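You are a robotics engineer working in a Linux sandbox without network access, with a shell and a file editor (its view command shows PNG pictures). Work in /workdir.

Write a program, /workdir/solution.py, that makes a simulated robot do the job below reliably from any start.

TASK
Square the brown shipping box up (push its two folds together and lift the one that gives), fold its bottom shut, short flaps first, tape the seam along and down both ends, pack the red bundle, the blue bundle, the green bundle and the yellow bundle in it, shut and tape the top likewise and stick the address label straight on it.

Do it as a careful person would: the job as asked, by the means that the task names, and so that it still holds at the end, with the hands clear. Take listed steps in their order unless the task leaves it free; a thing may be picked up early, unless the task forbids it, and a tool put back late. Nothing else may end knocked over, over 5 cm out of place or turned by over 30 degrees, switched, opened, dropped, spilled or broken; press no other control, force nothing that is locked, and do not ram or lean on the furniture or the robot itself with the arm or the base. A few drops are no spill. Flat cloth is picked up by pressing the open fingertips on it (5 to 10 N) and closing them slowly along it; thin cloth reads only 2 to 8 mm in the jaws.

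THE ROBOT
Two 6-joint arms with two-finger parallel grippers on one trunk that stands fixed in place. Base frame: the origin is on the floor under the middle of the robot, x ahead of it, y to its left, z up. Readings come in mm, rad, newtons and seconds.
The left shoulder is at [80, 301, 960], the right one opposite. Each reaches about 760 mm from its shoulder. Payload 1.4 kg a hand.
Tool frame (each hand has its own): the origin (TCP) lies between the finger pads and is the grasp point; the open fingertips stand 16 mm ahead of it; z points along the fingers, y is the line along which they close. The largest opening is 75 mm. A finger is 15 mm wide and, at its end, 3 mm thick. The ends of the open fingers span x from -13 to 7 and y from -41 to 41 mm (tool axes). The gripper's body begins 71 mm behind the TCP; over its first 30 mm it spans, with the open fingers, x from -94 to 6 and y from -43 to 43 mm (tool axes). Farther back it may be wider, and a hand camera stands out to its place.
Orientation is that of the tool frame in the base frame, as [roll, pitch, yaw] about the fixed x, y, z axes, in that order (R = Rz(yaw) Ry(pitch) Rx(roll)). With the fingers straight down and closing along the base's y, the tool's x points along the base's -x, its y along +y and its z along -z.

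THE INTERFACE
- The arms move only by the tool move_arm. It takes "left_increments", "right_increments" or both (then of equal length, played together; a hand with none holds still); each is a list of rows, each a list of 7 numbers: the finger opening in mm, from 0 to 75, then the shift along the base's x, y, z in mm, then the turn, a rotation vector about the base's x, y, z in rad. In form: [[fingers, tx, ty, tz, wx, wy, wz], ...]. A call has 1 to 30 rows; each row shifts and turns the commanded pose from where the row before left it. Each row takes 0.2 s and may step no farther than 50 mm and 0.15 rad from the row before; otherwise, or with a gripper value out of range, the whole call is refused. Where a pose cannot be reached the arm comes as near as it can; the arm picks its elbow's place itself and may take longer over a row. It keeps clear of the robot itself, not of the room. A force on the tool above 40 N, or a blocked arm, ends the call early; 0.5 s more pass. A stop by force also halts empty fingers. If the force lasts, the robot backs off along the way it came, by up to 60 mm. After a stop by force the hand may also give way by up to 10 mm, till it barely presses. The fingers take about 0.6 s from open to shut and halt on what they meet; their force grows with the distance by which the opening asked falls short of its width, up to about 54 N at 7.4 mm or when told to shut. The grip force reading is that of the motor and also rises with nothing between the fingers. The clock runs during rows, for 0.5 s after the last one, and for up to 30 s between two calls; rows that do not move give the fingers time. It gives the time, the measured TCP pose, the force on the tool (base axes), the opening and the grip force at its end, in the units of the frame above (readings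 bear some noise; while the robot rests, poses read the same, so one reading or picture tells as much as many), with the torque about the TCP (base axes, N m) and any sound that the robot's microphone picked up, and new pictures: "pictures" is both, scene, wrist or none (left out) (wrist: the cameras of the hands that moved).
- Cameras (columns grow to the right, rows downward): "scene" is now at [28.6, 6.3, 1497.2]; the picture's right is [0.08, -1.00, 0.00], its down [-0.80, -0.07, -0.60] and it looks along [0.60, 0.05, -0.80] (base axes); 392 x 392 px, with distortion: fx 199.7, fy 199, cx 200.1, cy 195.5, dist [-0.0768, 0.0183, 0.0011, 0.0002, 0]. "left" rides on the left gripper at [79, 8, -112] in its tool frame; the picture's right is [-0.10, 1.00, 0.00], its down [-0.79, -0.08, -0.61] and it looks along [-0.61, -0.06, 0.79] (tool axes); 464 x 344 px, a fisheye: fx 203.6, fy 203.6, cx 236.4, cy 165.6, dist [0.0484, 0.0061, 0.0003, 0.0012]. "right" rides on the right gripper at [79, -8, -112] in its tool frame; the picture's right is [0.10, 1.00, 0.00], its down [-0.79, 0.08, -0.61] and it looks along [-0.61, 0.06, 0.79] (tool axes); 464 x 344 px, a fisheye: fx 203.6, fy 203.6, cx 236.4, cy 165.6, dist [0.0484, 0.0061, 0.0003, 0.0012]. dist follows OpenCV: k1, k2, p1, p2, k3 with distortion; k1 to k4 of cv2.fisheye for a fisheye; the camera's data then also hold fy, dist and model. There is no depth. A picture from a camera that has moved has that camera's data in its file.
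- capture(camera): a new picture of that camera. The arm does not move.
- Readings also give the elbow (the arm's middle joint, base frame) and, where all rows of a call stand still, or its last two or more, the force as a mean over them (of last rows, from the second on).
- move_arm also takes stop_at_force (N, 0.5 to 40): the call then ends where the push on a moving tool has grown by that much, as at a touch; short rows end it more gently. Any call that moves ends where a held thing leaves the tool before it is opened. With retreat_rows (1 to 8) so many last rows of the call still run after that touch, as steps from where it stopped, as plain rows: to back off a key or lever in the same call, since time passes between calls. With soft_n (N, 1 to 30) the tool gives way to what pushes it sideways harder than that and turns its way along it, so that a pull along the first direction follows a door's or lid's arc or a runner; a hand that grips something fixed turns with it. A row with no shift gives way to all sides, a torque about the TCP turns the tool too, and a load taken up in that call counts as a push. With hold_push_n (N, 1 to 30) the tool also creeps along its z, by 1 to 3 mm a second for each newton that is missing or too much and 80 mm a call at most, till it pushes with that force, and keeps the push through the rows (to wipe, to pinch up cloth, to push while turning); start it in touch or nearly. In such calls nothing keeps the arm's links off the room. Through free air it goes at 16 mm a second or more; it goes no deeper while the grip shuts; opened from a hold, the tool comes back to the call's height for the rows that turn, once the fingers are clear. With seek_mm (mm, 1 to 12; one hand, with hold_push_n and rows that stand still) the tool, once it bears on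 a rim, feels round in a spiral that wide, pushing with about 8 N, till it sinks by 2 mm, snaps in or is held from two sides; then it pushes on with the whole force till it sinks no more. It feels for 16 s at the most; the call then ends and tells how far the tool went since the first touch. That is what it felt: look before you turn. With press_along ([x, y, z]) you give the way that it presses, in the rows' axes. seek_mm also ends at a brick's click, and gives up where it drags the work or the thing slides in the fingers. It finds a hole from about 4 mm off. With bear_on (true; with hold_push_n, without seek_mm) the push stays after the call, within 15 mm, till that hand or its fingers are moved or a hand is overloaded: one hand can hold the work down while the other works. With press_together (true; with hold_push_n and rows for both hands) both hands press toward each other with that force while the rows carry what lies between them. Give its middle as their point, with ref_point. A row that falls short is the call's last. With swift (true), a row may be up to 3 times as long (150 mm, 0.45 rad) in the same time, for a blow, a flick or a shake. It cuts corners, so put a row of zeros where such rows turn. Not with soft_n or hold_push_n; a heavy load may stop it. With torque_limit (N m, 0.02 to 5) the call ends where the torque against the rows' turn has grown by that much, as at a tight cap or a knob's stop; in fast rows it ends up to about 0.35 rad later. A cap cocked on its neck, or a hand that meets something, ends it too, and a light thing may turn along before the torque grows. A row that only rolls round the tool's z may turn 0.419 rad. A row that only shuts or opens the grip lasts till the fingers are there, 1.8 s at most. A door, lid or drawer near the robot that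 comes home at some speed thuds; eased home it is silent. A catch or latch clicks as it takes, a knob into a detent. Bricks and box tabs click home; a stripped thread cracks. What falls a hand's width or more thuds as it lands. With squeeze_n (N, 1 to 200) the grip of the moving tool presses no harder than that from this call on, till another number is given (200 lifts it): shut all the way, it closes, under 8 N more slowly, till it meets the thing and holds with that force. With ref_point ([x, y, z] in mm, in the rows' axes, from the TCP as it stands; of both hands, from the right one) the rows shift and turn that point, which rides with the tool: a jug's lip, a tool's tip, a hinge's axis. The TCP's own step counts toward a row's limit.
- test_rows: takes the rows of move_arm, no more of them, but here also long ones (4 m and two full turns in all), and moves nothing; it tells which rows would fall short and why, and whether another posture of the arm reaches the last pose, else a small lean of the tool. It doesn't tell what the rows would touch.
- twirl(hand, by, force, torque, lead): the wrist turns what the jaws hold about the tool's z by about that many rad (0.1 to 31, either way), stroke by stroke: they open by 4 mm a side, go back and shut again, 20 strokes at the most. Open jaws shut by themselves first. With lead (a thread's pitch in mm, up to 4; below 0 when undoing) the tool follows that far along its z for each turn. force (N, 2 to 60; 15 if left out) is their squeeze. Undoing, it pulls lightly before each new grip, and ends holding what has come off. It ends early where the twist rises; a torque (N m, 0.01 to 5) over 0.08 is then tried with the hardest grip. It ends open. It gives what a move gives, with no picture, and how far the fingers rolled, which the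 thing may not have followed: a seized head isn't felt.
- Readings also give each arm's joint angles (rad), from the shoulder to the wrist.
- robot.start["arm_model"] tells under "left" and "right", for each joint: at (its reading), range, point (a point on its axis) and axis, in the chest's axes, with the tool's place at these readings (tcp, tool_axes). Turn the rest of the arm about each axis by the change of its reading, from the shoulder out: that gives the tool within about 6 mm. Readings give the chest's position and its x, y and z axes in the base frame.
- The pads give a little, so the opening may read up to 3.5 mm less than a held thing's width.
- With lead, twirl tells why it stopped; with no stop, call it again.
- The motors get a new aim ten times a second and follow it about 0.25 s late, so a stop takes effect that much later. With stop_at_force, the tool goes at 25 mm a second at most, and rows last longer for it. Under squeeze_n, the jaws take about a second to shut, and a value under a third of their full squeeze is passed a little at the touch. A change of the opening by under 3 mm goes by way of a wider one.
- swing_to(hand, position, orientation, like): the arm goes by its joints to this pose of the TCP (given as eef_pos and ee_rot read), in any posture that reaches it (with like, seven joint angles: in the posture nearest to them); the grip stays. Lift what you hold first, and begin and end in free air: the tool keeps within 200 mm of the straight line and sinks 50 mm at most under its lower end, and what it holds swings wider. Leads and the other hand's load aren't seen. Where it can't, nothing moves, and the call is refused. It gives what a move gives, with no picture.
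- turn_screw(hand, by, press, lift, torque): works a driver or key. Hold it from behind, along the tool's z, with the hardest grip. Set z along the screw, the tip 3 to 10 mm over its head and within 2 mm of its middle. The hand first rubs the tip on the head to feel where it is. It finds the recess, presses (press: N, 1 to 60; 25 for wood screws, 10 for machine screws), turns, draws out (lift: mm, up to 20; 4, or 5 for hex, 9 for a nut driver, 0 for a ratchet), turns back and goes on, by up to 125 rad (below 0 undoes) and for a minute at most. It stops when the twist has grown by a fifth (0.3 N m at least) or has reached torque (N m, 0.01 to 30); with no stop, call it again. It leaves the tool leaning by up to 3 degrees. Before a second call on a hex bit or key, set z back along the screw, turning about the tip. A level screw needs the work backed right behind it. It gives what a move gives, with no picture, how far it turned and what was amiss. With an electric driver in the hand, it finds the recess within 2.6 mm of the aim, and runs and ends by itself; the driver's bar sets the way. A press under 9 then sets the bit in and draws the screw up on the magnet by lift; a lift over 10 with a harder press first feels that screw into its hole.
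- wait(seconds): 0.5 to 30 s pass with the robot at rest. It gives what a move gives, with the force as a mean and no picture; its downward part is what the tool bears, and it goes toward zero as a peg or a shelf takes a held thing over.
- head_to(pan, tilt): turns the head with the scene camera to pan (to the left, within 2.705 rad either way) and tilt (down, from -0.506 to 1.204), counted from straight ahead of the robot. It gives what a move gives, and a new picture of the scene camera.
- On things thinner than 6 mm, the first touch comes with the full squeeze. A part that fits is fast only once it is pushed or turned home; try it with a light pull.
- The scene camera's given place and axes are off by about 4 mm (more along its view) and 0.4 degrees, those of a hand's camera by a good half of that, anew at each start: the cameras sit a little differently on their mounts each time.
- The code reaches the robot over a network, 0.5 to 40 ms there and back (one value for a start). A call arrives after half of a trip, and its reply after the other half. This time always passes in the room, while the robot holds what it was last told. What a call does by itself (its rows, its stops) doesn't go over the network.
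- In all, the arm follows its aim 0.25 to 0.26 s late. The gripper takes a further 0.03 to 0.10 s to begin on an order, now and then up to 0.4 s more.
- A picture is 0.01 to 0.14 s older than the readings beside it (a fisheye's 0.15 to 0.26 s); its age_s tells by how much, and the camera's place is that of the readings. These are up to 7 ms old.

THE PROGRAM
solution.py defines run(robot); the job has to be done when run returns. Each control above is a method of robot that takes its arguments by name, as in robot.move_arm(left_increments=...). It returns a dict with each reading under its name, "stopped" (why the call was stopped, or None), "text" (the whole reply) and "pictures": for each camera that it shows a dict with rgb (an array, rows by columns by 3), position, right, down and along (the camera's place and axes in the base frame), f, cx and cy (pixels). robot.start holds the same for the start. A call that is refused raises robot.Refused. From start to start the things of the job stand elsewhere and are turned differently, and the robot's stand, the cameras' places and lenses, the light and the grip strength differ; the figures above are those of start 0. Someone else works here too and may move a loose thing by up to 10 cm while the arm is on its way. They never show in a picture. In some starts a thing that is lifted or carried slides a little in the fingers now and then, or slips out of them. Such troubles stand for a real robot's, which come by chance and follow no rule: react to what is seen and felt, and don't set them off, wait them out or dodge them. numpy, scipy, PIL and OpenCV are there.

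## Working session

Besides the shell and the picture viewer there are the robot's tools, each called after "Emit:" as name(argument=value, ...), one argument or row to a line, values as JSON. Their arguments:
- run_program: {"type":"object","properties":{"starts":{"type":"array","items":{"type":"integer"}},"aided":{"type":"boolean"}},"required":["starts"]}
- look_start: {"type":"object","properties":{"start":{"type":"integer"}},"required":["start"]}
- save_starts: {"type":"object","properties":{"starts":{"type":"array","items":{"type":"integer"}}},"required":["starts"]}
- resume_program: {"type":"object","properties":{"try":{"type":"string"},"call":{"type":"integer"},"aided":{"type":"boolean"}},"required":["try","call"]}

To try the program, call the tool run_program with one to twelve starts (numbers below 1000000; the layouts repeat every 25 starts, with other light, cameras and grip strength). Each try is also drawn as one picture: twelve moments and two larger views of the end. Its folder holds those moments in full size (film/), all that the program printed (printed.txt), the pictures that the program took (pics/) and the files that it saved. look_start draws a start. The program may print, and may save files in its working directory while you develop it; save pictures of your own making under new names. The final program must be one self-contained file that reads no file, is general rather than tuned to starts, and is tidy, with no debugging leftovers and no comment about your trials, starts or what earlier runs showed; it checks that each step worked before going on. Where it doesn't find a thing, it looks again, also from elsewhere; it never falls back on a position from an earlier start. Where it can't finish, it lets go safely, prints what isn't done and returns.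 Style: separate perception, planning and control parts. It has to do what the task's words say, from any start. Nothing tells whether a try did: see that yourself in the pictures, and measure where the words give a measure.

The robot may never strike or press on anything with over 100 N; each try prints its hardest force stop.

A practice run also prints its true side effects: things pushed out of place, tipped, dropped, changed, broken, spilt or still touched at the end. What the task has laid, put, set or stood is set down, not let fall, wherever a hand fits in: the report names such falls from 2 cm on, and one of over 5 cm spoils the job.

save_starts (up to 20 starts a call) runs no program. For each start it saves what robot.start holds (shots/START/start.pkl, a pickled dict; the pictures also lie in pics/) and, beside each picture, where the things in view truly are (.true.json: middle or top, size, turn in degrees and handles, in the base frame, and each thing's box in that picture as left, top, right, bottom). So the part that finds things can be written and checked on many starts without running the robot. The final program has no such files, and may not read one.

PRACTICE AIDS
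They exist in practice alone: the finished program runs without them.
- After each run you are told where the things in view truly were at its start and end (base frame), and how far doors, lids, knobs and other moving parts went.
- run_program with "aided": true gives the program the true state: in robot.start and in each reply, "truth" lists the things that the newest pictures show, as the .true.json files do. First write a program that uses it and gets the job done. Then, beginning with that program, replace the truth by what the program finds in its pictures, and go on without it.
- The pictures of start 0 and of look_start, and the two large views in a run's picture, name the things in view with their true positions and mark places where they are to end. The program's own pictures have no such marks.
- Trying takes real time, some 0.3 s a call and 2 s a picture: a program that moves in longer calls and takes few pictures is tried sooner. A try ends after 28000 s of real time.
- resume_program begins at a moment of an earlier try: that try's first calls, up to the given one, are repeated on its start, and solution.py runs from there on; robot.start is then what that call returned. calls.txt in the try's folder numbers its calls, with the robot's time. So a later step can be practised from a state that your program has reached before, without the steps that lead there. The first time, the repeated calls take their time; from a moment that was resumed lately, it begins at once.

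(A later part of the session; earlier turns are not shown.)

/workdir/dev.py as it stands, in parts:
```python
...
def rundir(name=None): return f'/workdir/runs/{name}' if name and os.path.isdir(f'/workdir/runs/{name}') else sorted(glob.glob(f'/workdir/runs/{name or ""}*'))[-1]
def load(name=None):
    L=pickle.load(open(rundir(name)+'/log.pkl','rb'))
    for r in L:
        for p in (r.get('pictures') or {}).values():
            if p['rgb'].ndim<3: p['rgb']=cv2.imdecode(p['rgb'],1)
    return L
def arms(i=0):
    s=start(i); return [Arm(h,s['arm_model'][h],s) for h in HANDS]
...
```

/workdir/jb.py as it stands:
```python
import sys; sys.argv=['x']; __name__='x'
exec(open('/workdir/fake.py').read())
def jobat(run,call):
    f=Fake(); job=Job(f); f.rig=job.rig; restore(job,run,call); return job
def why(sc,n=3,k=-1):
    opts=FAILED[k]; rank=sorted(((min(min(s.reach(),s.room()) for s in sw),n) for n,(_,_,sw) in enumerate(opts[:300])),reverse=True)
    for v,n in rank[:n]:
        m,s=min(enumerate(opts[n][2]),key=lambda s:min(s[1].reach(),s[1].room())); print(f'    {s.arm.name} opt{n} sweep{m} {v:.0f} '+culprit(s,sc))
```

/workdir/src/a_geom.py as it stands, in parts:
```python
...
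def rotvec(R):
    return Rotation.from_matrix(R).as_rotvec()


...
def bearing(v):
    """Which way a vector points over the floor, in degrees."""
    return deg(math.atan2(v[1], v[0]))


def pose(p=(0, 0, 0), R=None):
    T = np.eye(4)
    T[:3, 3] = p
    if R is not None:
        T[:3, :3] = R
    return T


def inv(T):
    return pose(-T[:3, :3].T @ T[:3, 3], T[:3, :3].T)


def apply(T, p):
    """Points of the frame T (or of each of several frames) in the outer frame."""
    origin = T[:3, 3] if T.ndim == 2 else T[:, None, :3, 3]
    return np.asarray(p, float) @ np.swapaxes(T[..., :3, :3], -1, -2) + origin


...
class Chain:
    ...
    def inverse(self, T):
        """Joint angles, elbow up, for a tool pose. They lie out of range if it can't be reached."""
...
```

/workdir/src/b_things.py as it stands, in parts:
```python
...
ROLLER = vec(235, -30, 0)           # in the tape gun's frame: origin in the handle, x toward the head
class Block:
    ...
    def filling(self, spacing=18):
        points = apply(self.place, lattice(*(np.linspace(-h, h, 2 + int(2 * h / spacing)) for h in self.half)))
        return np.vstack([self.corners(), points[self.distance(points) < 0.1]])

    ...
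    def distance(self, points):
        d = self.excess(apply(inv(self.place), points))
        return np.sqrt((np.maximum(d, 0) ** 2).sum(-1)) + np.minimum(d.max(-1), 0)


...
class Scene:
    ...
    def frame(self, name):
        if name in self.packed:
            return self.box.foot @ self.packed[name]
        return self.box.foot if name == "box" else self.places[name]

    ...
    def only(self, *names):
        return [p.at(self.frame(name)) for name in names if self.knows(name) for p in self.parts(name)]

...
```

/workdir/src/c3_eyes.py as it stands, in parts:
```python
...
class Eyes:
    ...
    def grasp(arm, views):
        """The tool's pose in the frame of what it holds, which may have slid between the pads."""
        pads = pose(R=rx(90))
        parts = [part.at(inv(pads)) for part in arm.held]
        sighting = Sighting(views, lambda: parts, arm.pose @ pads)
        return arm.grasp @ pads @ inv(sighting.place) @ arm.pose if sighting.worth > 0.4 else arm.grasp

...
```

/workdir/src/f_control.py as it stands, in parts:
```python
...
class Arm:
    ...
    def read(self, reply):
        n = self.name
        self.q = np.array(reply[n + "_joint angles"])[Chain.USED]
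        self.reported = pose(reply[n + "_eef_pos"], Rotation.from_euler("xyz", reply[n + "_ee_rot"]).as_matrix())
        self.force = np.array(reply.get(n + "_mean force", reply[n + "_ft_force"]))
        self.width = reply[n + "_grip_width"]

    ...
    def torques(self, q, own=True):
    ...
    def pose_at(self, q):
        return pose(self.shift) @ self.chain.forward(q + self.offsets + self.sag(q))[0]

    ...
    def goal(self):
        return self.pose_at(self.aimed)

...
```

View /workdir/runs/063_start77/film.png

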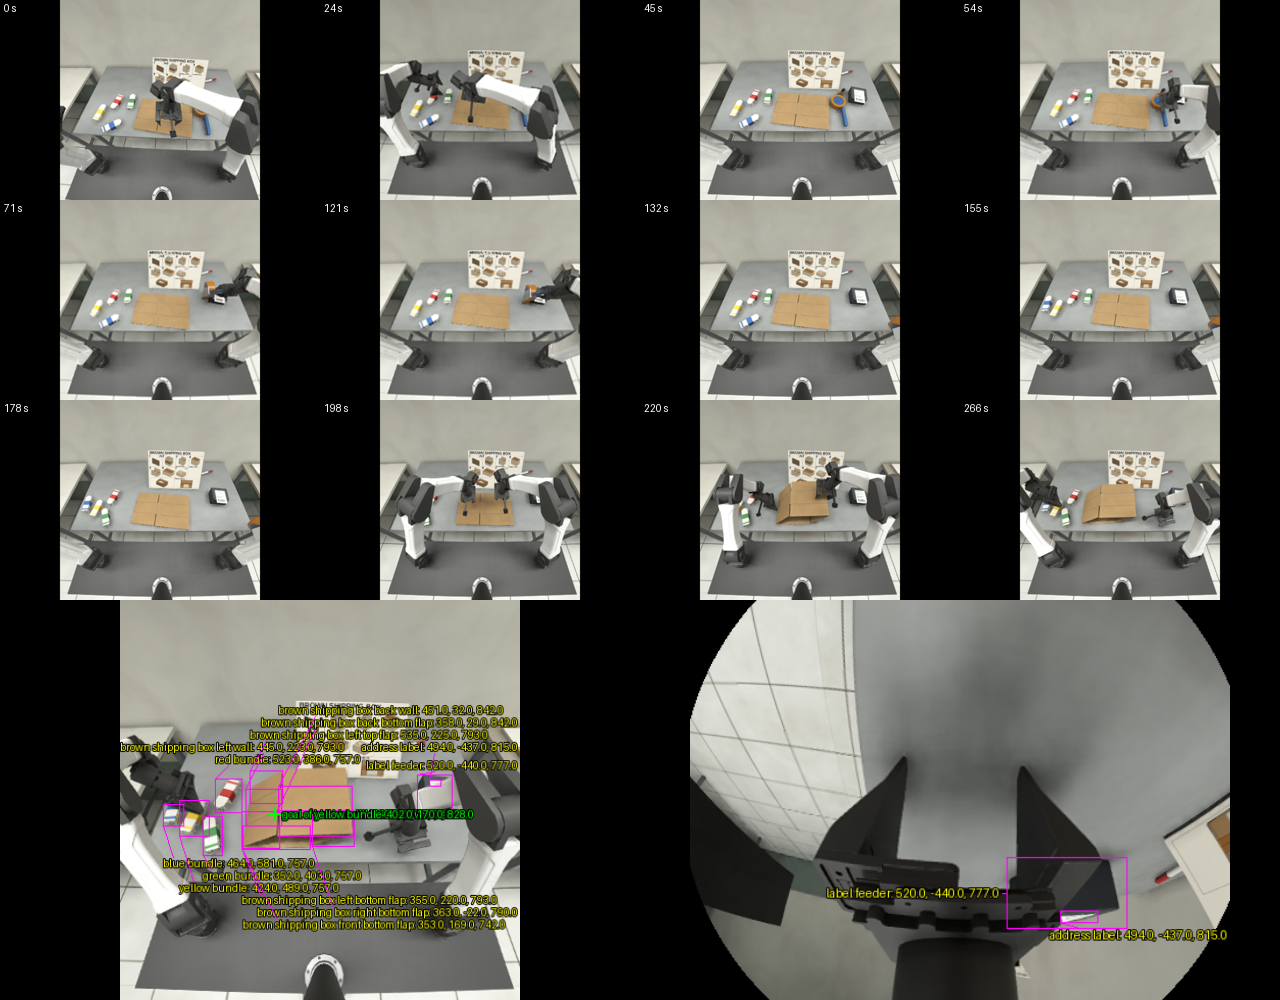

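```bash
cd /workdir && cat lagq.py; cat dev.py | head -40; python3 - <<'E'
exec(open('/workdir/dev.py').read())
L=pickle.load(open(rundir('063_start77')+'/log.pkl','rb'))
for r in L:
    if 44<=r['n']<=54:
        print(r['n'],r['call'],len(r['kw'].get('right_increments',[])),np.round(r['right_eef_pos']),np.degrees(r['right_joint angles']).round(),r['right_ft_force'],r['right_wrist_torque'],r['stopped'])
        if r['n'] in (46,47,52): print(np.array(r['kw']['right_increments']).round(2)); print(r['text'])
E
```

```text
# lagq.py RUN..: command-measured lag of the burdened right arm at the end of calls
exec(open('/workdir/dev.py').read())
sys.path.insert(0,'/workdir')
from fake import rich
for run in sys.argv[1:]:
    L=load(run); rows=[]
    for p,r in zip(L,L[1:]):
        if r['call']=='move_arm' and 'right_increments' in r['kw'] and p.get('state'):
            st=pickle.loads(p['state'])['right']
            if st['thing']!='gun': continue
            cmd=st['told'][:3,3]+np.array(r['kw']['right_increments'])[:,1:4].sum(0)
            C=chains()['right']; meas=C.forward(np.array(r['right_joint angles'])[Chain.USED])[0][:3,3]
            s2=pickle.loads(r['state'])['right']; goal=C.forward(s2['aimed'])[0][:3,3]
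            rows.append((np.linalg.norm(cmd-meas),r['n'],(cmd-meas).round(),(goal-meas).round(),np.linalg.norm(r['right_ft_force']).round(1),np.linalg.norm(s2['push']).round(),(r['stopped'] or '')[:30],len(r['kw']['right_increments']),round(deg(math.acos(-st['grasp'][2,2])))))
    print(run,len(rows))
    for x in sorted([x for x in rows if x[5]==0],key=lambda x:-x[0])[:6]: print('  %.0f'%x[0],*x[1:])
import sys, pickle, json, glob, os
os.environ['OMP_NUM_THREADS']=os.environ['OPENBLAS_NUM_THREADS']='1'
exec(open('/workdir/src/a_geom.py').read())
np.set_printoptions(precision=2, suppress=True, linewidth=170)
def start(i): return pickle.load(open(f'/workdir/shots/{i}/start.pkl','rb'))
def truth0(i):
    T={}
    for c in ['scene','left','right']:
        for t in json.load(open(f'/workdir/shots/{i}/pics/000_{c}.true.json'))['things']: T[t['name']]=t
    return T
def chains(i=0):
    s=start(i); return {h:Chain(s['arm_model'][h],np.array(s['chest position'])) for h in('left','right')}
def save(name,rgb,f=1):
    if f!=1: rgb=cv2.resize(rgb,None,fx=f,fy=f,interpolation=cv2.INTER_CUBIC)
    cv2.imwrite(f'/workdir/tmp/{name}.png',np.ascontiguousarray(rgb[...,::-1]) if rgb.ndim==3 else rgb)
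def grid(ims,n):
    ims=list(ims); h=max(i.shape[0] for i in ims); w=max(i.shape[1] for i in ims)
    ims=[np.pad(i if i.ndim==3 else np.dstack([i]*3),((0,h-i.shape[0]),(0,w-i.shape[1]),(0,0))) for i in ims]
    while len(ims)%n: ims.append(np.zeros_like(ims[0]))
    return np.vstack([np.hstack(ims[r:r+n]) for r in range(0,len(ims),n)])
def ortho(v,x0,x1,y0,y1,z,res=1.0,step=50):
    X,Y=np.meshgrid(np.arange(x1,x0,-res),np.arange(y1,y0,-res),indexing='ij')
    im=v.sample(np.dstack([X,Y,X*0+z])).copy(); o=im.copy()
    for x in range(int(np.ceil(x0/step))*step,int(x1),step):
        r=int((x1-x)/res); cv2.line(o,(0,r),(im.shape[1],r),(0,255,255))
    for y in range(int(np.ceil(y0/step))*step,int(y1),step):
        c=int((y1-y)/res); cv2.line(o,(c,0),(c,im.shape[0]),(0,255,255))
    im=cv2.addWeighted(im,.8,o,.2,0)
    for x in range(int(np.ceil(x0/step))*step,int(x1),step): cv2.putText(im,str(x),(2,int((x1-x)/res)+4),0,.35,(255,255,0))
    for y in range(int(np.ceil(y0/step))*step,int(y1),step): cv2.putText(im,str(y),(int((y1-y)/res)-14,10),0,.35,(255,255,0))
    return im
for _f in sorted(glob.glob('/workdir/src/*.py'))[1:]: exec(compile(open(_f).read(),_f,'exec'))
def rundir(name=None): return f'/workdir/runs/{name}' if name and os.path.isdir(f'/workdir/runs/{name}') else sorted(glob.glob(f'/workdir/runs/{name or ""}*'))[-1]
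def load(name=None):
    L=pickle.load(open(rundir(name)+'/log.pkl','rb'))
    for r in L:
        for p in (r.get('pictures') or {}).values():
            if p['rgb'].ndim<3: p['rgb']=cv2.imdecode(p['rgb'],1)
    return L
def arms(i=0):
44 move_arm 5 [ 381. -296.  760.] [  0.  28.   0. 124.  16.  89.   2.] [-0.9, 0.3, 3.7] [0.13, 0.1, -0.01] None
45 move_arm 8 [ 383. -296.  840.] [ -0.  15.   0. 120.  30.  89.   2.] [0.7, 0.5, -0.9] [-0.14, -0.11, 0.03] None
46 move_arm 18 [ 449. -337.  929.] [-19.  11.   0. 112.  34.  73.  71.] [-1.3, 0.8, -0.3] [0.12, -0.44, -0.02] stopped in row 17 (right hand): the arm was blocked; the commanded pose is now the measured one
[[  0.    -0.71  -0.05  48.99   0.01  -0.05   0.  ]
 [  0.    -2.89 -11.46   1.06  -0.     0.02  -0.14]
 [  0.    -2.83  -8.91  -4.66   0.01   0.03  -0.13]
 [  0.    -2.14  -8.99  -2.05   0.     0.02  -0.13]
 [  0.    -1.6   -9.11  -0.16   0.     0.01  -0.13]
 [  0.    -1.57  -9.26  -0.16  -0.     0.01  -0.13]
 [  0.    -1.58  -9.45  -0.16  -0.     0.01  -0.12]
 [  0.    -1.65  -9.68  -0.17  -0.     0.    -0.12]
 [  0.    -1.76  -9.94  -0.17  -0.01   0.    -0.12]
 [  0.    -1.93 -10.22  -0.17  -0.01   0.    -0.12]
 [  0.    -2.17 -10.52  -0.16  -0.01   0.    -0.12]
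 [  0.    -2.46 -10.82  -0.14  -0.01  -0.    -0.12]
 [  0.    -2.82 -11.11  -0.11  -0.01  -0.    -0.12]
 [  0.    -3.23 -11.39  -0.06  -0.02  -0.    -0.12]
 [  0.    -6.87  -6.61 -47.29   0.01   0.02   0.02]
 [  0.     0.     0.     0.     0.     0.     0.  ]
 [  0.     0.     0.     0.     0.     0.     0.  ]
 [  0.     2.02   3.64   3.69   0.01  -0.01  -0.  ]]
time: 71.0
left_eef_pos: [194.0, 542.6, 997.2]
left_ee_rot: [3.131, -0.068, -2.241]
left_ft_force: [0.9, 0.0, -0.3]
left_wrist_torque: [-0.04, -0.04, 0.0]
left_grip_width: 74.9
left_finger_force: 0.0
left_joint angles: [-1.035, 0.248, 0.0, 1.492, 1.468, 1.59, -0.134]
left_elbow: [105.1, 374.0, 1214.8]
right_eef_pos: [448.9, -337.3, 929.3]
right_ee_rot: [2.663, -0.132, 1.663]
right_ft_force: [-1.3, 0.8, -0.3]
right_wrist_torque: [0.12, -0.44, -0.02]
right_grip_width: 22.3
right_finger_force: 52.2
right_joint angles: [-0.325, 0.187, 0.0, 1.953, 0.602, 1.272, 1.246]
right_elbow: [124.7, -322.0, 1219.6]
right joints allow a turn about the tool's z of: [0.698, -3.491]
chest position: [-0.0, -0.1, 960.0]
chest axes: [[1.0, -0.0003, 0.0001], [0.0003, 1.0, 0.0], [-0.0001, 0.0, 1.0]]
head pan, tilt: [0.0, 0.99]
stops so far: 1
stopped in row 17 (right hand): the arm was blocked; the commanded pose is now the measured one
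47 move_arm 8 [ 455. -338.  932.] [-18.  11.   0. 111.  34.  73.  73.] [-0.4, 0.4, 2.6] [0.06, -0.23, 0.01] stopped in row 7 (right hand): the arm was blocked; the commanded pose is now the measured one
[[  0.   -22.8  -19.86 -20.38  -0.09   0.11  -0.04]
 [  0.   -22.8  -19.86 -20.38  -0.09   0.11  -0.04]
 [  0.   -22.8  -19.86 -20.38  -0.09   0.11  -0.04]
 [  0.   -22.8  -19.86 -20.38  -0.09   0.11  -0.04]
 [  0.   -15.94 -13.88 -14.25  -0.06   0.08  -0.03]
 [  0.     0.     0.     0.     0.     0.     0.  ]
 [  0.     0.     0.     0.     0.     0.     0.  ]
 [  0.     7.4    2.38   3.61   0.01  -0.03  -0.  ]]
time: 73.0
left_eef_pos: [197.3, 546.1, 1001.0]
left_ee_rot: [3.129, -0.047, -2.246]
left_ft_force: [-0.1, 0.5, 0.0]
left_wrist_torque: [0.05, -0.07, -0.03]
left_grip_width: 74.9
left_finger_force: 0.1
left_joint angles: [-1.03, 0.248, 0.0, 1.471, 1.468, 1.59, -0.134]
left_elbow: [103.9, 373.2, 1218.1]
right_eef_pos: [454.7, -337.5, 931.6]
right_ee_rot: [2.655, -0.139, 1.644]
right_ft_force: [-0.4, 0.4, 2.6]
right_wrist_torque: [0.06, -0.23, 0.01]
right_grip_width: 21.8
right_finger_force: 51.9
right_joint angles: [-0.321, 0.192, 0.0, 1.944, 0.59, 1.272, 1.274]
right_elbow: [125.6, -324.9, 1220.3]
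left joints allow a turn about the tool's z of: [1.92, -2.269]
right joints allow a turn about the tool's z of: [0.698, -3.491]
chest position: [-0.0, -0.0, 960.0]
chest axes: [[1.0, -0.0002, 0.0001], [0.0002, 1.0, 0.0], [-0.0001, 0.0, 1.0]]
head pan, tilt: [0.0, 0.99]
stops so far: 2
stopped in row 7 (right hand): the arm was blocked; the commanded pose is now the measured one
48 move_arm 6 [ 456. -336.  933.] [-18.  11.   0. 111.  34.  72.  73.] [1.3, 1.4, -1.1] [0.21, -0.06, 0.06] None
49 move_arm 6 [ 446. -333.  986.] [-18.   8.   0. 101.  49.  73.  72.] [0.9, 0.4, -2.5] [0.26, 0.13, 0.11] None
50 swing_to 0 [ 445. -332.  985.] [-18.   8.   0. 101.  49.  73.  72.] [1.1, 0.2, -4.1] [0.17, 0.25, 0.07] None
51 swing_to 0 [ 445. -332.  985.] [-18.   8.   0. 101.  49.  73.  72.] [0.0, 0.8, -4.5] [0.15, 0.25, 0.07] None
52 move_arm 9 [ 426. -338.  939.] [-20.   9.   0. 111.  43.  72.  72.] [-1.8, 1.3, 4.3] [0.01, -0.09, -0.02] stopped in row 9 (right hand): the arm was blocked; the commanded pose is now the measured one
[[  0.    -8.62 -22.14 -37.94  -0.08   0.08  -0.05]
 [  0.   -15.4  -16.59 -31.76  -0.06   0.1   -0.04]
 [  0.   -19.01 -15.57 -29.45  -0.06   0.1   -0.04]
 [  0.   -22.18 -14.44 -26.74  -0.06   0.1   -0.03]
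 [  0.   -24.8  -13.08 -23.68  -0.06   0.1   -0.02]
 [  0.   -26.86 -11.66 -20.39  -0.06   0.1   -0.02]
 [  0.     0.     0.     0.     0.     0.     0.  ]
 [  0.     0.     0.     0.     0.     0.     0.  ]
 [  0.     2.44   4.58   3.66   0.02  -0.01  -0.  ]]
time: 91.6
left_eef_pos: [197.5, 546.5, 1001.4]
left_ee_rot: [3.128, -0.045, -2.246]
left_ft_force: [0.5, 0.0, -0.3]
left_wrist_torque: [0.0, -0.03, -0.01]
left_grip_width: 74.9
left_finger_force: 0.0
left_joint angles: [-1.03, 0.248, 0.0, 1.47, 1.466, 1.59, -0.134]
left_elbow: [103.9, 373.2, 1218.1]
right_eef_pos: [426.1, -338.3, 939.2]
right_ee_rot: [2.744, -0.192, 1.616]
right_ft_force: [-1.8, 1.3, 4.3]
right_wrist_torque: [0.01, -0.09, -0.02]
right_grip_width: 21.7
right_finger_force: 51.5
right_joint angles: [-0.356, 0.154, 0.0, 1.936, 0.745, 1.251, 1.257]
right_elbow: [118.6, -321.7, 1217.2]
right joints allow a turn about the tool's z of: [0.698, -3.491]
chest position: [-0.0, -0.0, 960.0]
chest axes: [[1.0, -0.0001, 0.0001], [0.0001, 1.0, 0.0], [-0.0001, 0.0, 1.0]]
head pan, tilt: [0.0, 0.99]
stops so far: 3
stopped in row 9 (right hand): the arm was blocked; the commanded pose is now the measured one
53 move_arm 8 [ 426. -338.  939.] [-21.   8.   0. 111.  42.  71.  72.] [-1.2, 0.0, 3.3] [-0.03, -0.08, 0.0] stopped in row 7 (right hand): the arm was blocked; the commanded pose is now the measured one
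54 swing_to 0 [ 426. -336.  940.] [-21.   8.   0. 111.  42.  71.  72.] [-0.3, 0.1, 0.0] [-0.02, 0.0, 0.0] None
```

```bash
cd /workdir && ls runs/063_start77/film; python3 - <<'E'
import cv2,glob,numpy as np
f=sorted(glob.glob('/workdir/runs/063_start77/film/*'))
ims=[cv2.imread(x) for x in f[2:7]]
print([i.shape for i in ims])
h=ims[0].shape[0]; k=h/200
o=np.hstack([cv2.resize(i[int(60*k):int(140*k),int(115*k):int(200*k)],(425,400),interpolation=cv2.INTER_CUBIC) for i in ims[:4]])
cv2.imwrite('/workdir/tmp/a.png',o)
E
```

```text
00_0s.png
01_24s.png
02_45s.png
03_54s.png
04_71s.png
05_121s.png
06_132s.png
07_155s.png
08_178s.png
09_198s.png
10_220s.png
11_266s.png
[(400, 640, 3), (400, 640, 3), (400, 640, 3), (400, 640, 3), (400, 640, 3)]
```

View /workdir/tmp/a.png

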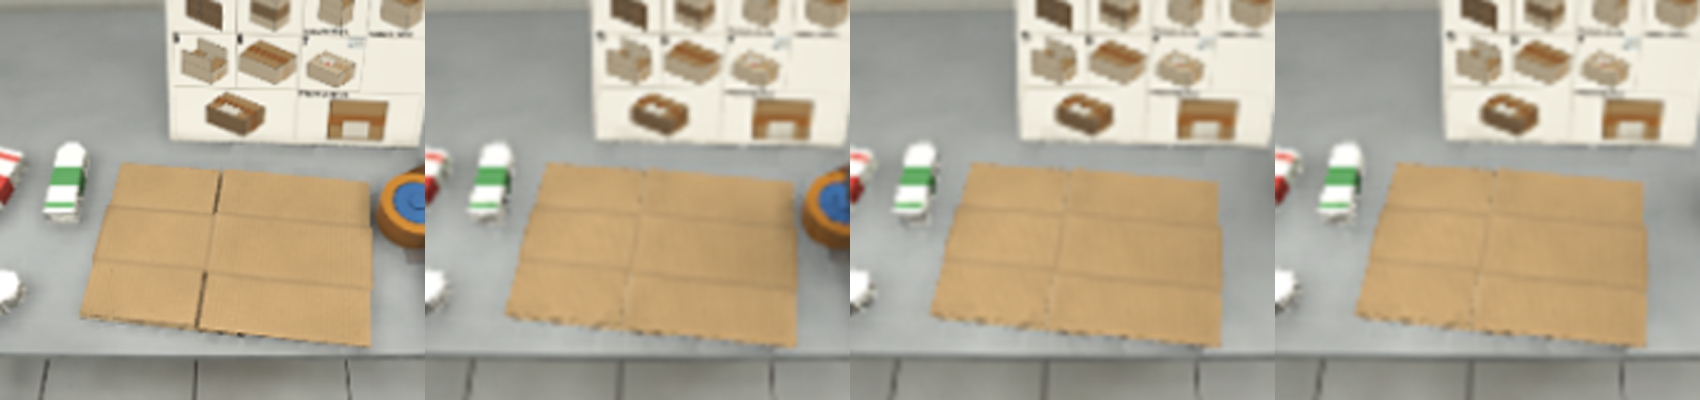

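```bash
cd /workdir && cat src/d_planning.py src/e0_handling.py
```

```text
# ============================================================================
# Planning: reach, clearance and routes
# ============================================================================
class Trouble(Exception):
    """A step can't be done or didn't work."""


class NoRoom(Trouble):
    """No plan was found; nothing has moved."""


class Spoilt(Trouble):
    """Trying again won't mend it."""


ROOMY = 25.0                        # more clearance than this is of no further use, mm
MM_PER_RAD = 160.0                  # makes a joint's slack comparable to a clearance


def clearance(points, radii, blocks):
    """The least distance between balls (last axis) and blocks."""
    least = np.full(points.shape[:-2], 3 * ROOMY)
    low, high = points.reshape(-1, 3).min(0) - 100, points.reshape(-1, 3).max(0) + 100
    for block in blocks:
        corners = block.corners()
        if (corners.max(0) > low).all() and (corners.min(0) < high).all():
            least = np.minimum(least, (block.distance(points) - radii).min(-1))
    return least


def arm_clearance(arm, track, blocks, width=None, held=None):
    """How far the arm stays from the blocks, the robot's body and itself, at each posture of the track."""
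    points, radii = arm.outline(track, width, held)
    hand = points[:, len(LIMB_RADII):]
    upper_arm = np.array([cdist(h, p[:6]).min() for h, p in zip(hand, points)]) - LIMB_RADII[0]
    return np.minimum(upper_arm, clearance(points[:, 3:], radii[3:], blocks + BODY))


def arms_apart(arm, track, other, other_track, *hands):
    (a, ra), (b, rb) = arm.outline(track, *hands), other.outline(other_track, *hands)
    b = np.broadcast_to(b, (len(a),) + b.shape[1:])
    return np.array([(cdist(p, q) - ra[:, None] - rb).min() for p, q in zip(a, b)]) - 10


class Sweep:
    """Tool poses that an arm has to reach without touching the blocks."""

    def __init__(self, arm, poses, width, blocks=(), held=(), allow=0.0, gain=1.0):
        self.arm, self.width, self.blocks, self.held = arm, width, list(blocks), held
        self.allow, self.gain = allow, gain     # for blocks that have to be approached closely
        self.track = arm.solve(np.array(poses), rough=True)

    def reach(self):
        return MM_PER_RAD * self.arm.chain.slack(self.track).min()

    def room(self):
        track = self.track - self.arm.sag(self.track)
        return self.gain * (self.allow + arm_clearance(self.arm, track, self.blocks, self.width, self.held).min())


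class Meeting:
    """Like a sweep, but against the other arm at the start of its own."""

    def __init__(self, sweep, other):
        self.reach = sweep.reach
        self.room = lambda: 12 + arms_apart(sweep.arm, sweep.track, other.arm, other.track[:1], other.width, ()).min()


def best_few(options, count, least=3.0):
    """Of options (plan, cost, sweeps), those with the most reach and room to spare for their cost: (merit, plan)."""
    reached = [(min(ROOMY, *(s.reach() for s in sweeps)), cost, plan, sweeps) for plan, cost, sweeps in options]
    best, bar = [], -np.inf
    for spare, cost, plan, sweeps in sorted(reached, key=lambda r: r[1] - r[0]):
        for sweep in sweeps:
            if spare >= least and spare - cost > bar:
                spare = min(spare, sweep.room())
        if spare >= least and spare - cost > bar:
            best = sorted(best + [(spare - cost, plan)], key=lambda b: -b[0])[:count]
            bar = best[-1][0] if len(best) == count else bar
    return best


def choose(options, what):
    for _, plan in best_few(options, 1):
        return plan
    raise NoRoom(f"there is no room or reach to {what}")


def joint_track(arm, postures):
    """Straight through postures in joint space, in steps that fit a row."""
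    track = [postures[0]]
    for a, b in zip(postures, postures[1:]):
        way = arm.pose_at(np.linspace(a, b, 9))
        far, turn = 8 * np.max([gap(A, B) for A, B in zip(way, way[1:])], axis=0)
        track += list(np.linspace(a, b, 1 + math.ceil(max(1, far / 44, turn / 0.13, *np.abs(b - a) / 0.16)))[1:])
    return np.array(track)


def detours(arm, start, end):
    """Lists of via postures, the shortest first."""
    A, B = arm.pose_at(start), arm.pose_at(end)
    yield []
    for back, up in ((40, 0), (0, 50), (50, 50), (90, 20), (30, 110), (80, 130), (30, 200)):
        a, b = (arm.nearest(shifted(T, EZ * up - back * T[:3, 2])) for T in (A, B))
        yield from ([a], [b], [a, b])
    random = np.random.default_rng(0)
    for spread in np.linspace(0.15, 0.9, 250):
        a, b = (arm.nearest(shifted(T, (EZ * random.random() - T[:3, 2] * random.random()) * 90
                                    + random.normal(size=3) * (30, 30, 0))) for T in (A, B))
        s = random.uniform(0.2, 0.8)
        middle = (1 - s) * a + s * b + spread * (random.normal(size=6) * 0.7 + (0, -0.5, -0.2, 0, 0, 0))
        yield [a, arm.chain.within(middle, 0.1), b]


def easing(arm, track, room):
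    """By how much a track beats the clearance that it should gain on leaving its ends."""
    way = np.r_[0, np.cumsum(np.linalg.norm(np.diff(arm.pose_at(track)[:, :3, 3], axis=0), axis=1))]
    wanted = np.minimum(ROOMY, np.minimum(min(room[0], 15) + 0.12 * way, min(room[-1], 15) + 0.12 * (way[-1] - way)))
    return (room - wanted).min() + 3


def route(arm, start, end, blocks, other=None, other_posture=None):
    """A joint track that keeps clear of the blocks and the other arm, or None."""
    for vias in detours(arm, start, end):
        track = joint_track(arm, [start, *vias, end])
        for probe in (track, resampled(track, 3 * len(track))):
            if easing(arm, probe, arm_clearance(arm, probe, blocks)) < 0:
                break
        else:
            if other is None or easing(arm, track, arms_apart(arm, track, other, other_posture[None])) >= 0:
                return track
    return None


def resampled(track, count):
    s = np.linspace(0, len(track) - 1, count)
    return np.column_stack([np.interp(s, np.arange(len(track)), joint) for joint in track.T])


def routes(arms, ends, blocks):
    """Stages ({arm: track}) that take the arms to their end postures: together if they can, else in turn."""
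    left, right = (ends.get(arm, arm.aimed)[None] for arm in arms)
    if arms_apart(arms[0], left, arms[1], right)[0] < 0:
        raise NoRoom("the arms would meet")
    if len(ends) == 2:
        tracks = {arm: route(arm, arm.aimed, end, blocks) for arm, end in ends.items()}
        if all(t is not None for t in tracks.values()):
            count = max(len(t) for t in tracks.values())
            (a, ta), (b, tb) = ((arm, resampled(t, count)) for arm, t in tracks.items())
            apart = arms_apart(a, ta, b, tb)
            if apart.min() >= min(ROOMY, apart[0] - 3, apart[-1] - 3):
                return [{a: ta, b: tb}]
    for first, second in (arms, arms[::-1]):
        stages = []
        for arm, other, posture in ((first, second, second.aimed), (second, first, ends.get(first, first.aimed))):
            if arm in ends:
                stages.append({arm: route(arm, arm.aimed, ends[arm], blocks, other, posture)})
                if stages[-1][arm] is None:
                    break
        else:
            return stages
    raise NoRoom("there is no free way for the " + " and the ".join(a.name for a in ends) + " arm")


# ============================================================================
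# Planning: moving things about on the table
# ============================================================================
class Touch:
    """A hand on a thing: its pose in the thing's frame, its opening, and its way off in the thing's axes."""

    def __init__(self, arm, local, width, away=None):
        self.arm, self.local, self.width = arm, local, width
        self.away = 45 * EZ - 30 * local[:3, 2] if away is None else vec(*away)

    def at(self, frame, off=0.0):
        return frame @ shifted(self.local, off * self.away)

    def way_in(self, frame):
        return [self.at(frame, off) for off in (1, 0.6, 0.3, 0)]


class Plan:
    """The hands on a thing, and the frames through which they take it."""

    def __init__(self, touches, way=(), result=None):
        self.touches, self.way, self.result = list(touches), list(way), result
        self.arms = [t.arm for t in self.touches]


def footprint(parts, margin=0.0):
    return np.vstack([type(p)(p.place, 2 * p.half + (0, 2 * margin, 0)).filling(30) for p in parts if p.half[2]])


class TablePlanner:
    """Chooses grasps, and places for the flat box, the bundles and the tape gun."""
    FIXED = ("leaflet", "feeder")
    TAPING_GRASP = pose((40, 0, -6), ry(-10) @ rz(180) @ DOWN)      # the only way round that reaches the box's ends

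    def __init__(self, left, right, scene):
        self.left, self.right, self.scene = left, right, scene

    @property
    def station(self):
        """Where the box is worked on."""
        return vec(np.clip(self.scene.places["table"][0, 3] + 120, 435, 470), 25, TABLE)

    @staticmethod
    def parked(arm):
        """Out of the scene camera's view."""
        return pose((200, 560 * arm.side, 1000), rz(50 * arm.side) @ DOWN)

    def vantage_points(self):
        """Tool poses from which both hand cameras see the flat box and the instruction card, in varied postures."""
        target = self.scene.box.foot[:3, 3] + (90, 0, 20)

        def looking(arm, x, y, z, roll):
            eye = vec(x, y * arm.side, z)
            return placed(eye, aim(target - eye, -EZ) @ rz(roll * arm.side) @ ry(18), (79, 0, -112))

        cameras = [(450, 400, 930, 0), (450, 280, 1000, 45), (250, 250, 1000, 90),
                   (250, 100, 1000, -90), (250, -50, 1000, 0), (250, 250, 1000, -90)]
        return [{self.left: looking(self.left, *cameras[a]), self.right: looking(self.right, *cameras[b])}
                for a, b in ((2, 5), (1, 3), (0, 4), (4, 0), (3, 1), (5, 2))]

    def lookouts(self, name):
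        """A hand, and poses from which its camera sees what the box may hide from the head."""
        arm = self.left if name in BUNDLES else self.right
        return arm, [pose((x, y * arm.side, 960), rz(turn * arm.side) @ ry(-pitch) @ DOWN)
                     for x, y, turn, pitch in ((440, 320, -30, 10), (260, 400, 0, -10))]

    def way_out(self, arm):
        """A short straight way to more room."""
        T, things = arm.goal, self.scene.blocks()
        if Sweep(arm, [T], arm.grip, things, None).room() > 2 * ROOMY:
            return T
        ways = [60 * unit(up * EZ - back * T[:3, 2] + aside * arm.side * EY)
                for up, back, aside in ((1, 0, 0), (1, 1, 0), (0, 1, 0), (1, 0, 2), (1, 1, 1))]
        options = [(shifted(T, way), 0, [Sweep(arm, [shifted(T, way / 2), shifted(T, way)], arm.grip, things, None)])
                   for way in ways]
        return best_few(options, 1, -np.inf)[0][1]

    def sweeps(self, arm, poses, width, *without, held=()):
        """The poses against the things, and against the table, which the hand may come closer to."""
        return [Sweep(arm, poses, width, self.scene.only("table"), allow=1.0, gain=4.0),
                Sweep(arm, poses, width, self.scene.blocks("table", *without), held)]

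    def room_at(self, points, places, blocks):
        """For each place of a thing, how far its points stay from the blocks, and its middle from the table's rim."""
        points = apply(np.array(places), points)
        top = self.scene.only("table")[0]
        inside = -top.excess(apply(inv(top.place), points.mean(1)))[:, :2].max(1)
        return np.minimum(inside - 48, clearance(points, 0, blocks))

    def in_the_way(self, name, zone):
        return clearance(apply(self.scene.frame(name), footprint(PARTS[name])), 0, zone) < 0

    def neighbours(self, name):
        """The box and the bundles that lie close to a bundle, the nearest first."""
        points = apply(self.scene.frame(name), footprint(PARTS[name]))
        gaps = {other: min(block.distance(points).min() for block in self.scene.only(other))
                for other in ("box", *BUNDLES) if other != name and other not in self.scene.packed and self.scene.knows(other)}
        return [other for other in sorted(gaps, key=gaps.get) if gaps[other] < 150]

    def grasps(self, name, pitches=(0, 15, 30, 42, 50), offsets=(0, -25, -45), place=None):
        """The best ways to take a bundle or the gun where it lies, or from a given place: (merit, touch)."""
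        def option(arm, local, width, cost):
            touch = Touch(arm, local, width)
            return touch, cost, self.sweeps(arm, touch.way_in(self.scene.frame(name) if place is None else place), width, name)

        if name == "gun":
            options = [option(self.right, pose((u, 0, -4), ry(-pitch) @ DOWN), width, 0.05 * (pitch - u - width))
                       for pitch, u, width in product(pitches, (30, 10), (55, 42))]
        else:
            options = [option(self.left, pose(R=rz(turn)) @ placed((u, 0, -8), ry(-pitch) @ DOWN, NAIL), width,
                              -0.1 * u - 0.5 * (width - 72))
                       for turn, pitch, u, width in product((0, 180), pitches, offsets, (72, 60))]
        return best_few(options, 8 if place is None else 1)

    def taping_grasp(self):
        return Touch(self.right, self.TAPING_GRASP, 55, (-8, 0, 58))

    def take_gun(self):
        touch = self.taping_grasp()
        sweeps = self.sweeps(self.right, touch.way_in(self.scene.frame("gun")), touch.width, "gun")
        return choose([(Plan([touch]), 0, sweeps)], "take the tape gun")

    def free_places(self, name, zone, for_use=False, without=()):
        """Places outside the zone, each with a cost that is low if the thing can be taken there for its use."""
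        arm, height = (self.right, 29) if name == "gun" else (self.left, 17)
        radii, turns = ((range(230, 561, 25), (-112, -98, -85, -72, -35, 0, 35, 72, 85, 98, 112)) if name == "gun" else
                        (range(290, 511, 27), (-30, 0, 30, 150, 180, 210)))
        places = np.array([pose((*arm.chain.base[:2], TABLE + height), rz(way)) @ pose(EX * radius, rz(turn))
                           for radius in radii for way in np.arange(-70, 70, 1500 / radius) for turn in turns])
        things, points = self.scene.blocks(name, "table", *without), footprint(PARTS[name])
        places = places[self.room_at(points[::9], places, things + zone) > -20]
        room = np.minimum(self.room_at(points, places, things) - 8, self.room_at(points, places, zone))
        if name == "gun":
            ways = places[:, None] @ np.array(self.taping_grasp().way_in(pose()))
            spare = MM_PER_RAD * arm.chain.slack(arm.solve(ways, rough=True)).min(1)
            spare = np.minimum(spare, arm_clearance(arm, arm.solve(ways[:, -1]), things, 55, ()))
        else:
            spare = clearance(apply(places, footprint(PARTS[name], 18)), 0, things)
        costs = 12 * ramp(spare, 22, 8) + 20 * (spare < 8) + 6 * ramp(room, 20, 6)
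        return [(place, cost) for place, cost, free in zip(places, costs, room > 6) if free and not (for_use and cost > 20)]

    def setting_down(self, name, touch, place):
        return [Sweep(touch.arm, touch.way_in(place), min(touch.width, 62), self.scene.blocks("table", name))]

    def move(self, name, places, grasps=None):
        """Take a thing to one of the places (with their costs)."""
        now = grasps[0][1].arm.goal if grasps else self.scene.frame(name)
        places = sorted(((place, cost + 0.01 * gap(now, place)[0]) for place, cost in places), key=lambda p: p[1])
        return choose(((Plan([touch], [place]), cost - merit, self.setting_down(name, touch, place))
                       for merit, touch in grasps or self.grasps(name) for place, cost in places[:250]),
                      f"move the {NAMES[name]}")

    def rake(self, name, zone):
        """Press on a bundle that can't be grasped where it lies, and draw it nearer and into line with the arm."""
        arm, now = self.left, self.scene.frame(name)
        things, out = self.scene.blocks(name, "table"), bearing(now[:3, 3] - arm.chain.base)
        ways, options = [], []
        for heading, far, turn in product((*range(-90, 91, 15), 120, 150, 180, 210, 240), (40, 80, 120, 170), range(-50, 51, 25)):
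            way = between(now, nudged(now, *(rz(out + heading) @ EX * -far)[:2], turn), 5)
            room = self.room_at(footprint(PARTS[name]), way, things)
            if room[1:].min() > min(room[0] - 1, 8):
                reach = way[-1][:3, 3] - arm.chain.base
                askew = abs(wrap(bearing(way[-1][:3, 0]) - bearing(reach), 180))
                beside = self.room_at(footprint(PARTS[name], 18), way[-1:], things + zone)[0]
                awkward = max(0, math.hypot(*reach[:2]) + 2 * askew - 570, 320 - math.hypot(*reach[:2]))
                ways.append((0.15 * awkward + 12 * ramp(beside, 15, -15) + 0.02 * far, way))
        for cost, way in sorted(ways, key=lambda w: w[0])[:50]:
            merit = max([-10, *(merit for merit, _ in self.grasps(name, (10, 30, 48), (0, -45), way[-1]))])
            for pitch, u in product((12, 30, 38, 45, 50), (-48, -25, 0, 25, 48)):
                touch = Touch(arm, placed((u, 0, 17), now[:3, :3].T @ rz(out) @ ry(-pitch) @ DOWN, NAIL), 24)
                poses = [touch.at(now, 1), *(touch.at(frame) for frame in way)]
                odd = abs(u) / 12 + np.interp(pitch, (12, GRIPPING, 45, 50), (4, 0, 5, 30))
                options.append((Plan([touch], way[1:]), cost + odd - merit, self.sweeps(arm, poses, touch.width, name)))
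        return choose(options, f"draw the {NAMES[name]} nearer")
```

```bash
cd /workdir && python3 - <<'E'
import cv2,glob,numpy as np
f=sorted(glob.glob('/workdir/runs/063_start77/film/*'))
ims=[cv2.imread(f[k]) for k in (2,4,5)]
o=np.hstack([cv2.resize(i[130:250,390:520],(520,480),interpolation=cv2.INTER_CUBIC) for i in ims])
cv2.imwrite('/workdir/tmp/a.png',o)
E
cat > tmp/q.py <<'E'
exec(open('/workdir/jb.py').read())
job=jobat('063_start77',45); a=job.right; sc=job.scene
print('feeder',sc.frame('feeder')[:3,3],bearing(sc.frame('feeder')[:3,0]),'grasp',a.grasp.round(2))
L=load('063_start77'); r=[x for x in L if x['n']==46][0]
T=a.told.copy()
for row in r['kw']['right_increments']:
    T[:3,3]+=row[1:4]; T[:3,:3]=Rotation.from_rotvec(row[4:]).as_matrix()@T[:3,:3]
    q=a.chain.inverse(T); q2=q.copy()
    for _ in range(5): q2=q+a.DROOP+a.torques(q2,own=False)/a.STIFFNESS
    P=a.pose_at(q2); G=P@inv(a.grasp)
    pts=np.vstack([p.filling() for p in a.held]); d=[b.distance(apply(P,pts)).min() for b in sc.only('feeder')]
    print(T[:3,3].round(),np.degrees(q).round(),P[:3,3].round(),apply(G,ROLLER).round(),np.round(d))
E
python3 tmp/q.py
```

```text
feeder [ 501.15 -424.22  815.  ] -10.950762284908498 grasp [[-0.97  0.    0.26 30.  ]
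 [ 0.    1.    0.    0.  ]
 [-0.26  0.   -0.97 -4.  ]
 [ 0.    0.    0.    1.  ]]
[ 383. -295.  888.] [ -0.   8. 117.  37.  89.   2.] [ 366. -301.  882.] [ 570. -333.  889.] [51. 61. 63.]
[ 380. -306.  889.] [ -2.   8. 116.  39.  91.   8.] [ 363. -311.  883.] [ 561. -372.  886.] [43. 46. 48.]
[ 377. -315.  884.] [ -3.  10. 116.  40.  92.  14.] [ 361. -319.  879.] [ 550. -404.  877.] [34. 33. 36.]
[ 375. -324.  882.] [ -5.  10. 115.  41.  93.  19.] [ 359. -327.  877.] [ 536. -435.  872.] [29. 28. 33.]
[ 373. -333.  882.] [ -7.  11. 115.  42.  95.  24.] [ 358. -335.  877.] [ 520. -465.  871.] [28. 27. 32.]
[ 372. -342.  882.] [ -9.  11. 115.  43.  96.  30.] [ 357. -344.  877.] [ 502. -492.  871.] [27. 27. 30.]
[ 370. -352.  882.] [-10.  11. 114.  44.  97.  35.] [ 356. -353.  877.] [ 481. -518.  870.] [29. 30. 31.]
[ 369. -361.  881.] [-12.  11. 114.  45.  98.  40.] [ 355. -362.  877.] [ 459. -541.  871.] [35. 34. 36.]
[ 367. -371.  881.] [-14.  12. 113.  46. 100.  46.] [ 354. -372.  877.] [ 435. -562.  872.] [35. 34. 36.]
[ 365. -382.  881.] [-15.  12. 113.  47. 101.  51.] [ 353. -382.  877.] [ 410. -581.  873.] [36. 36. 37.]
[ 363. -392.  881.] [-17.  12. 113.  48. 102.  56.] [ 351. -392.  876.] [ 384. -596.  875.] [37. 37. 38.]
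[ 360. -403.  881.] [-19.  13. 112.  49. 103.  62.] [ 350. -402.  876.] [ 357. -609.  877.] [41. 40. 41.]
[ 358. -414.  881.] [-20.  13. 112.  50. 105.  67.] [ 348. -413.  876.] [ 330. -620.  880.] [51. 49. 52.]
[ 354. -425.  881.] [-22.  13. 112.  51. 106.  72.] [ 346. -425.  876.] [ 303. -627.  882.] [65. 64. 67.]
[ 347. -432.  833.] [-24.  18. 118.  41. 105.  70.] [ 337. -431.  830.] [ 298. -634.  834.] [58. 58. 61.]
[ 347. -432.  833.] [-24.  18. 118.  41. 105.  70.] [ 337. -431.  830.] [ 298. -634.  834.] [58. 58. 61.]
[ 347. -432.  833.] [-24.  18. 118.  41. 105.  70.] [ 337. -431.  830.] [ 298. -634.  834.] [58. 58. 61.]
[ 349. -428.  837.] [-24.  17. 117.  42. 104.  70.] [ 339. -427.  834.] [ 300. -631.  835.] [55. 54. 57.]
```

View /workdir/tmp/a.png

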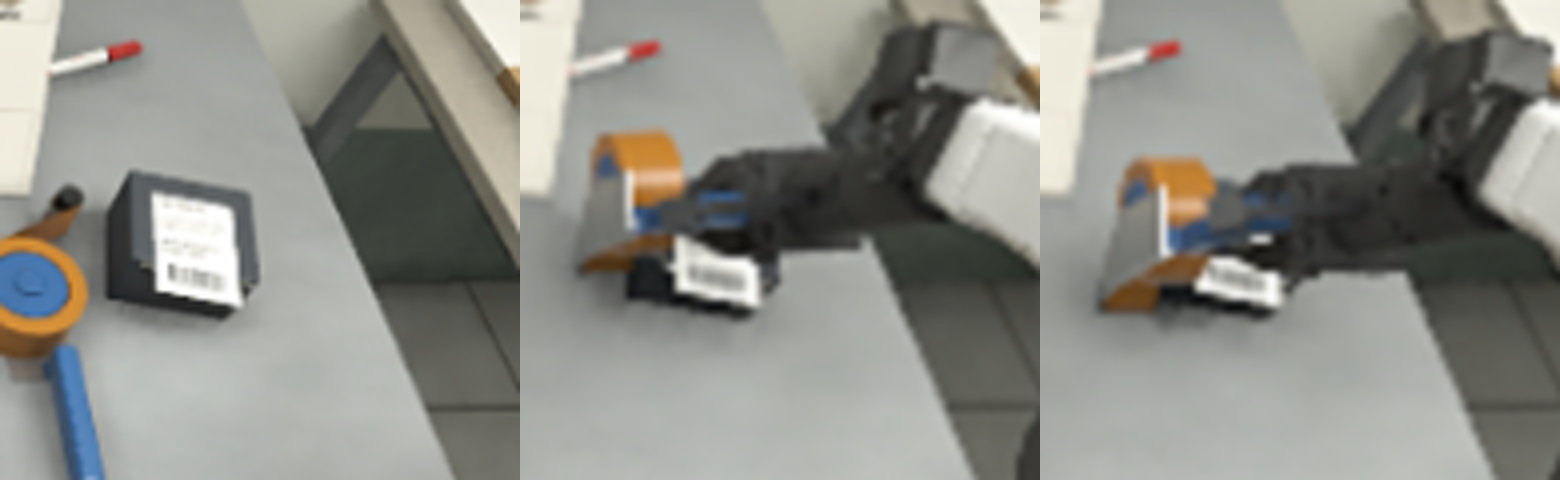

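```bash
cd /workdir && cat > tmp/q.py <<'E'
exec(open('/workdir/dev.py').read())
A=arms(); a=A[1]; I=lambda v:'('+' '.join('%.0f'%x for x in v)+')'
out=[]
for d in sorted(glob.glob('/workdir/runs/06[013]*')):
    L=pickle.load(open(d+'/log.pkl','rb')); was=None; grip=None
    for p,r in zip(L,L[1:]):
        if not p.get('state') or not r.get('state'): continue
        st=pickle.loads(p['state'])['right']
        if st['thing']=='gun' and was!='gun':
            s2=pickle.loads(r['state'])['right']
            a.__dict__.update({k:v for k,v in s2.items() if k!='held'}); a.read(r)
            G=a.goal@inv(st['grasp']); 
            pitch=(G[:3,:3].T@rotvec(a.pose[:3,:3]@a.goal[:3,:3].T)*57.3)[1]
            out.append((pitch,d[-11:].replace('_start','/').replace('/0','0'),r['n'],'u%d'%st['grasp'][0,3],'f%.0f'%r['right_finger_force'],'w%.1f'%a.width,'z%.0f'%(a.pose-a.goal)[2,3]))
        was=st['thing']
out.sort()
print(len(out),np.percentile([o[0] for o in out],[5,25,50,75,95]))
for o in out[:14]+out[-3:]: print('%.1f'%o[0],*o[1:])
print(sorted(int(o[4][1:]) for o in out)[::8])
E
python3 tmp/q.py
```

```text
146 [-0.84 -0.21 -0.09  0.03  0.36]
-2.6 063/77 45 u30 f52 w21.7 z7
-2.3 061/55 239 u40 f59 w21.9 z7
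-1.7 063/60 193 u40 f56 w21.7 z4
-1.5 060/28 633 u30 f59 w21.8 z3
-1.2 063/64 243 u30 f52 w21.6 z-5
-1.0 063/64 617 u30 f52 w22.1 z-5
-0.9 061/39 235 u30 f52 w21.9 z-5
-0.9 063/61 662 u30 f51 w22.1 z-2
-0.8 063/75 657 u30 f54 w21.9 z-3
-0.8 063/62 297 u30 f53 w21.7 z-1
-0.8 063/75 291 u30 f54 w21.6 z-4
-0.7 063/62 672 u30 f53 w22.0 z-2
-0.6 063/63 47 u30 f60 w21.7 z-3
-0.6 061/59 243 u30 f54 w21.6 z-2
0.5 061/59 44 u30 f54 w22.0 z-3
0.7 061/56 280 u30 f59 w21.7 z-1
1.7 063/51 199 u30 f57 w21.9 z-8
[51, 51, 52, 52, 52, 53, 54, 54, 54, 55, 56, 56, 57, 57, 59, 59, 59, 60, 60]
```

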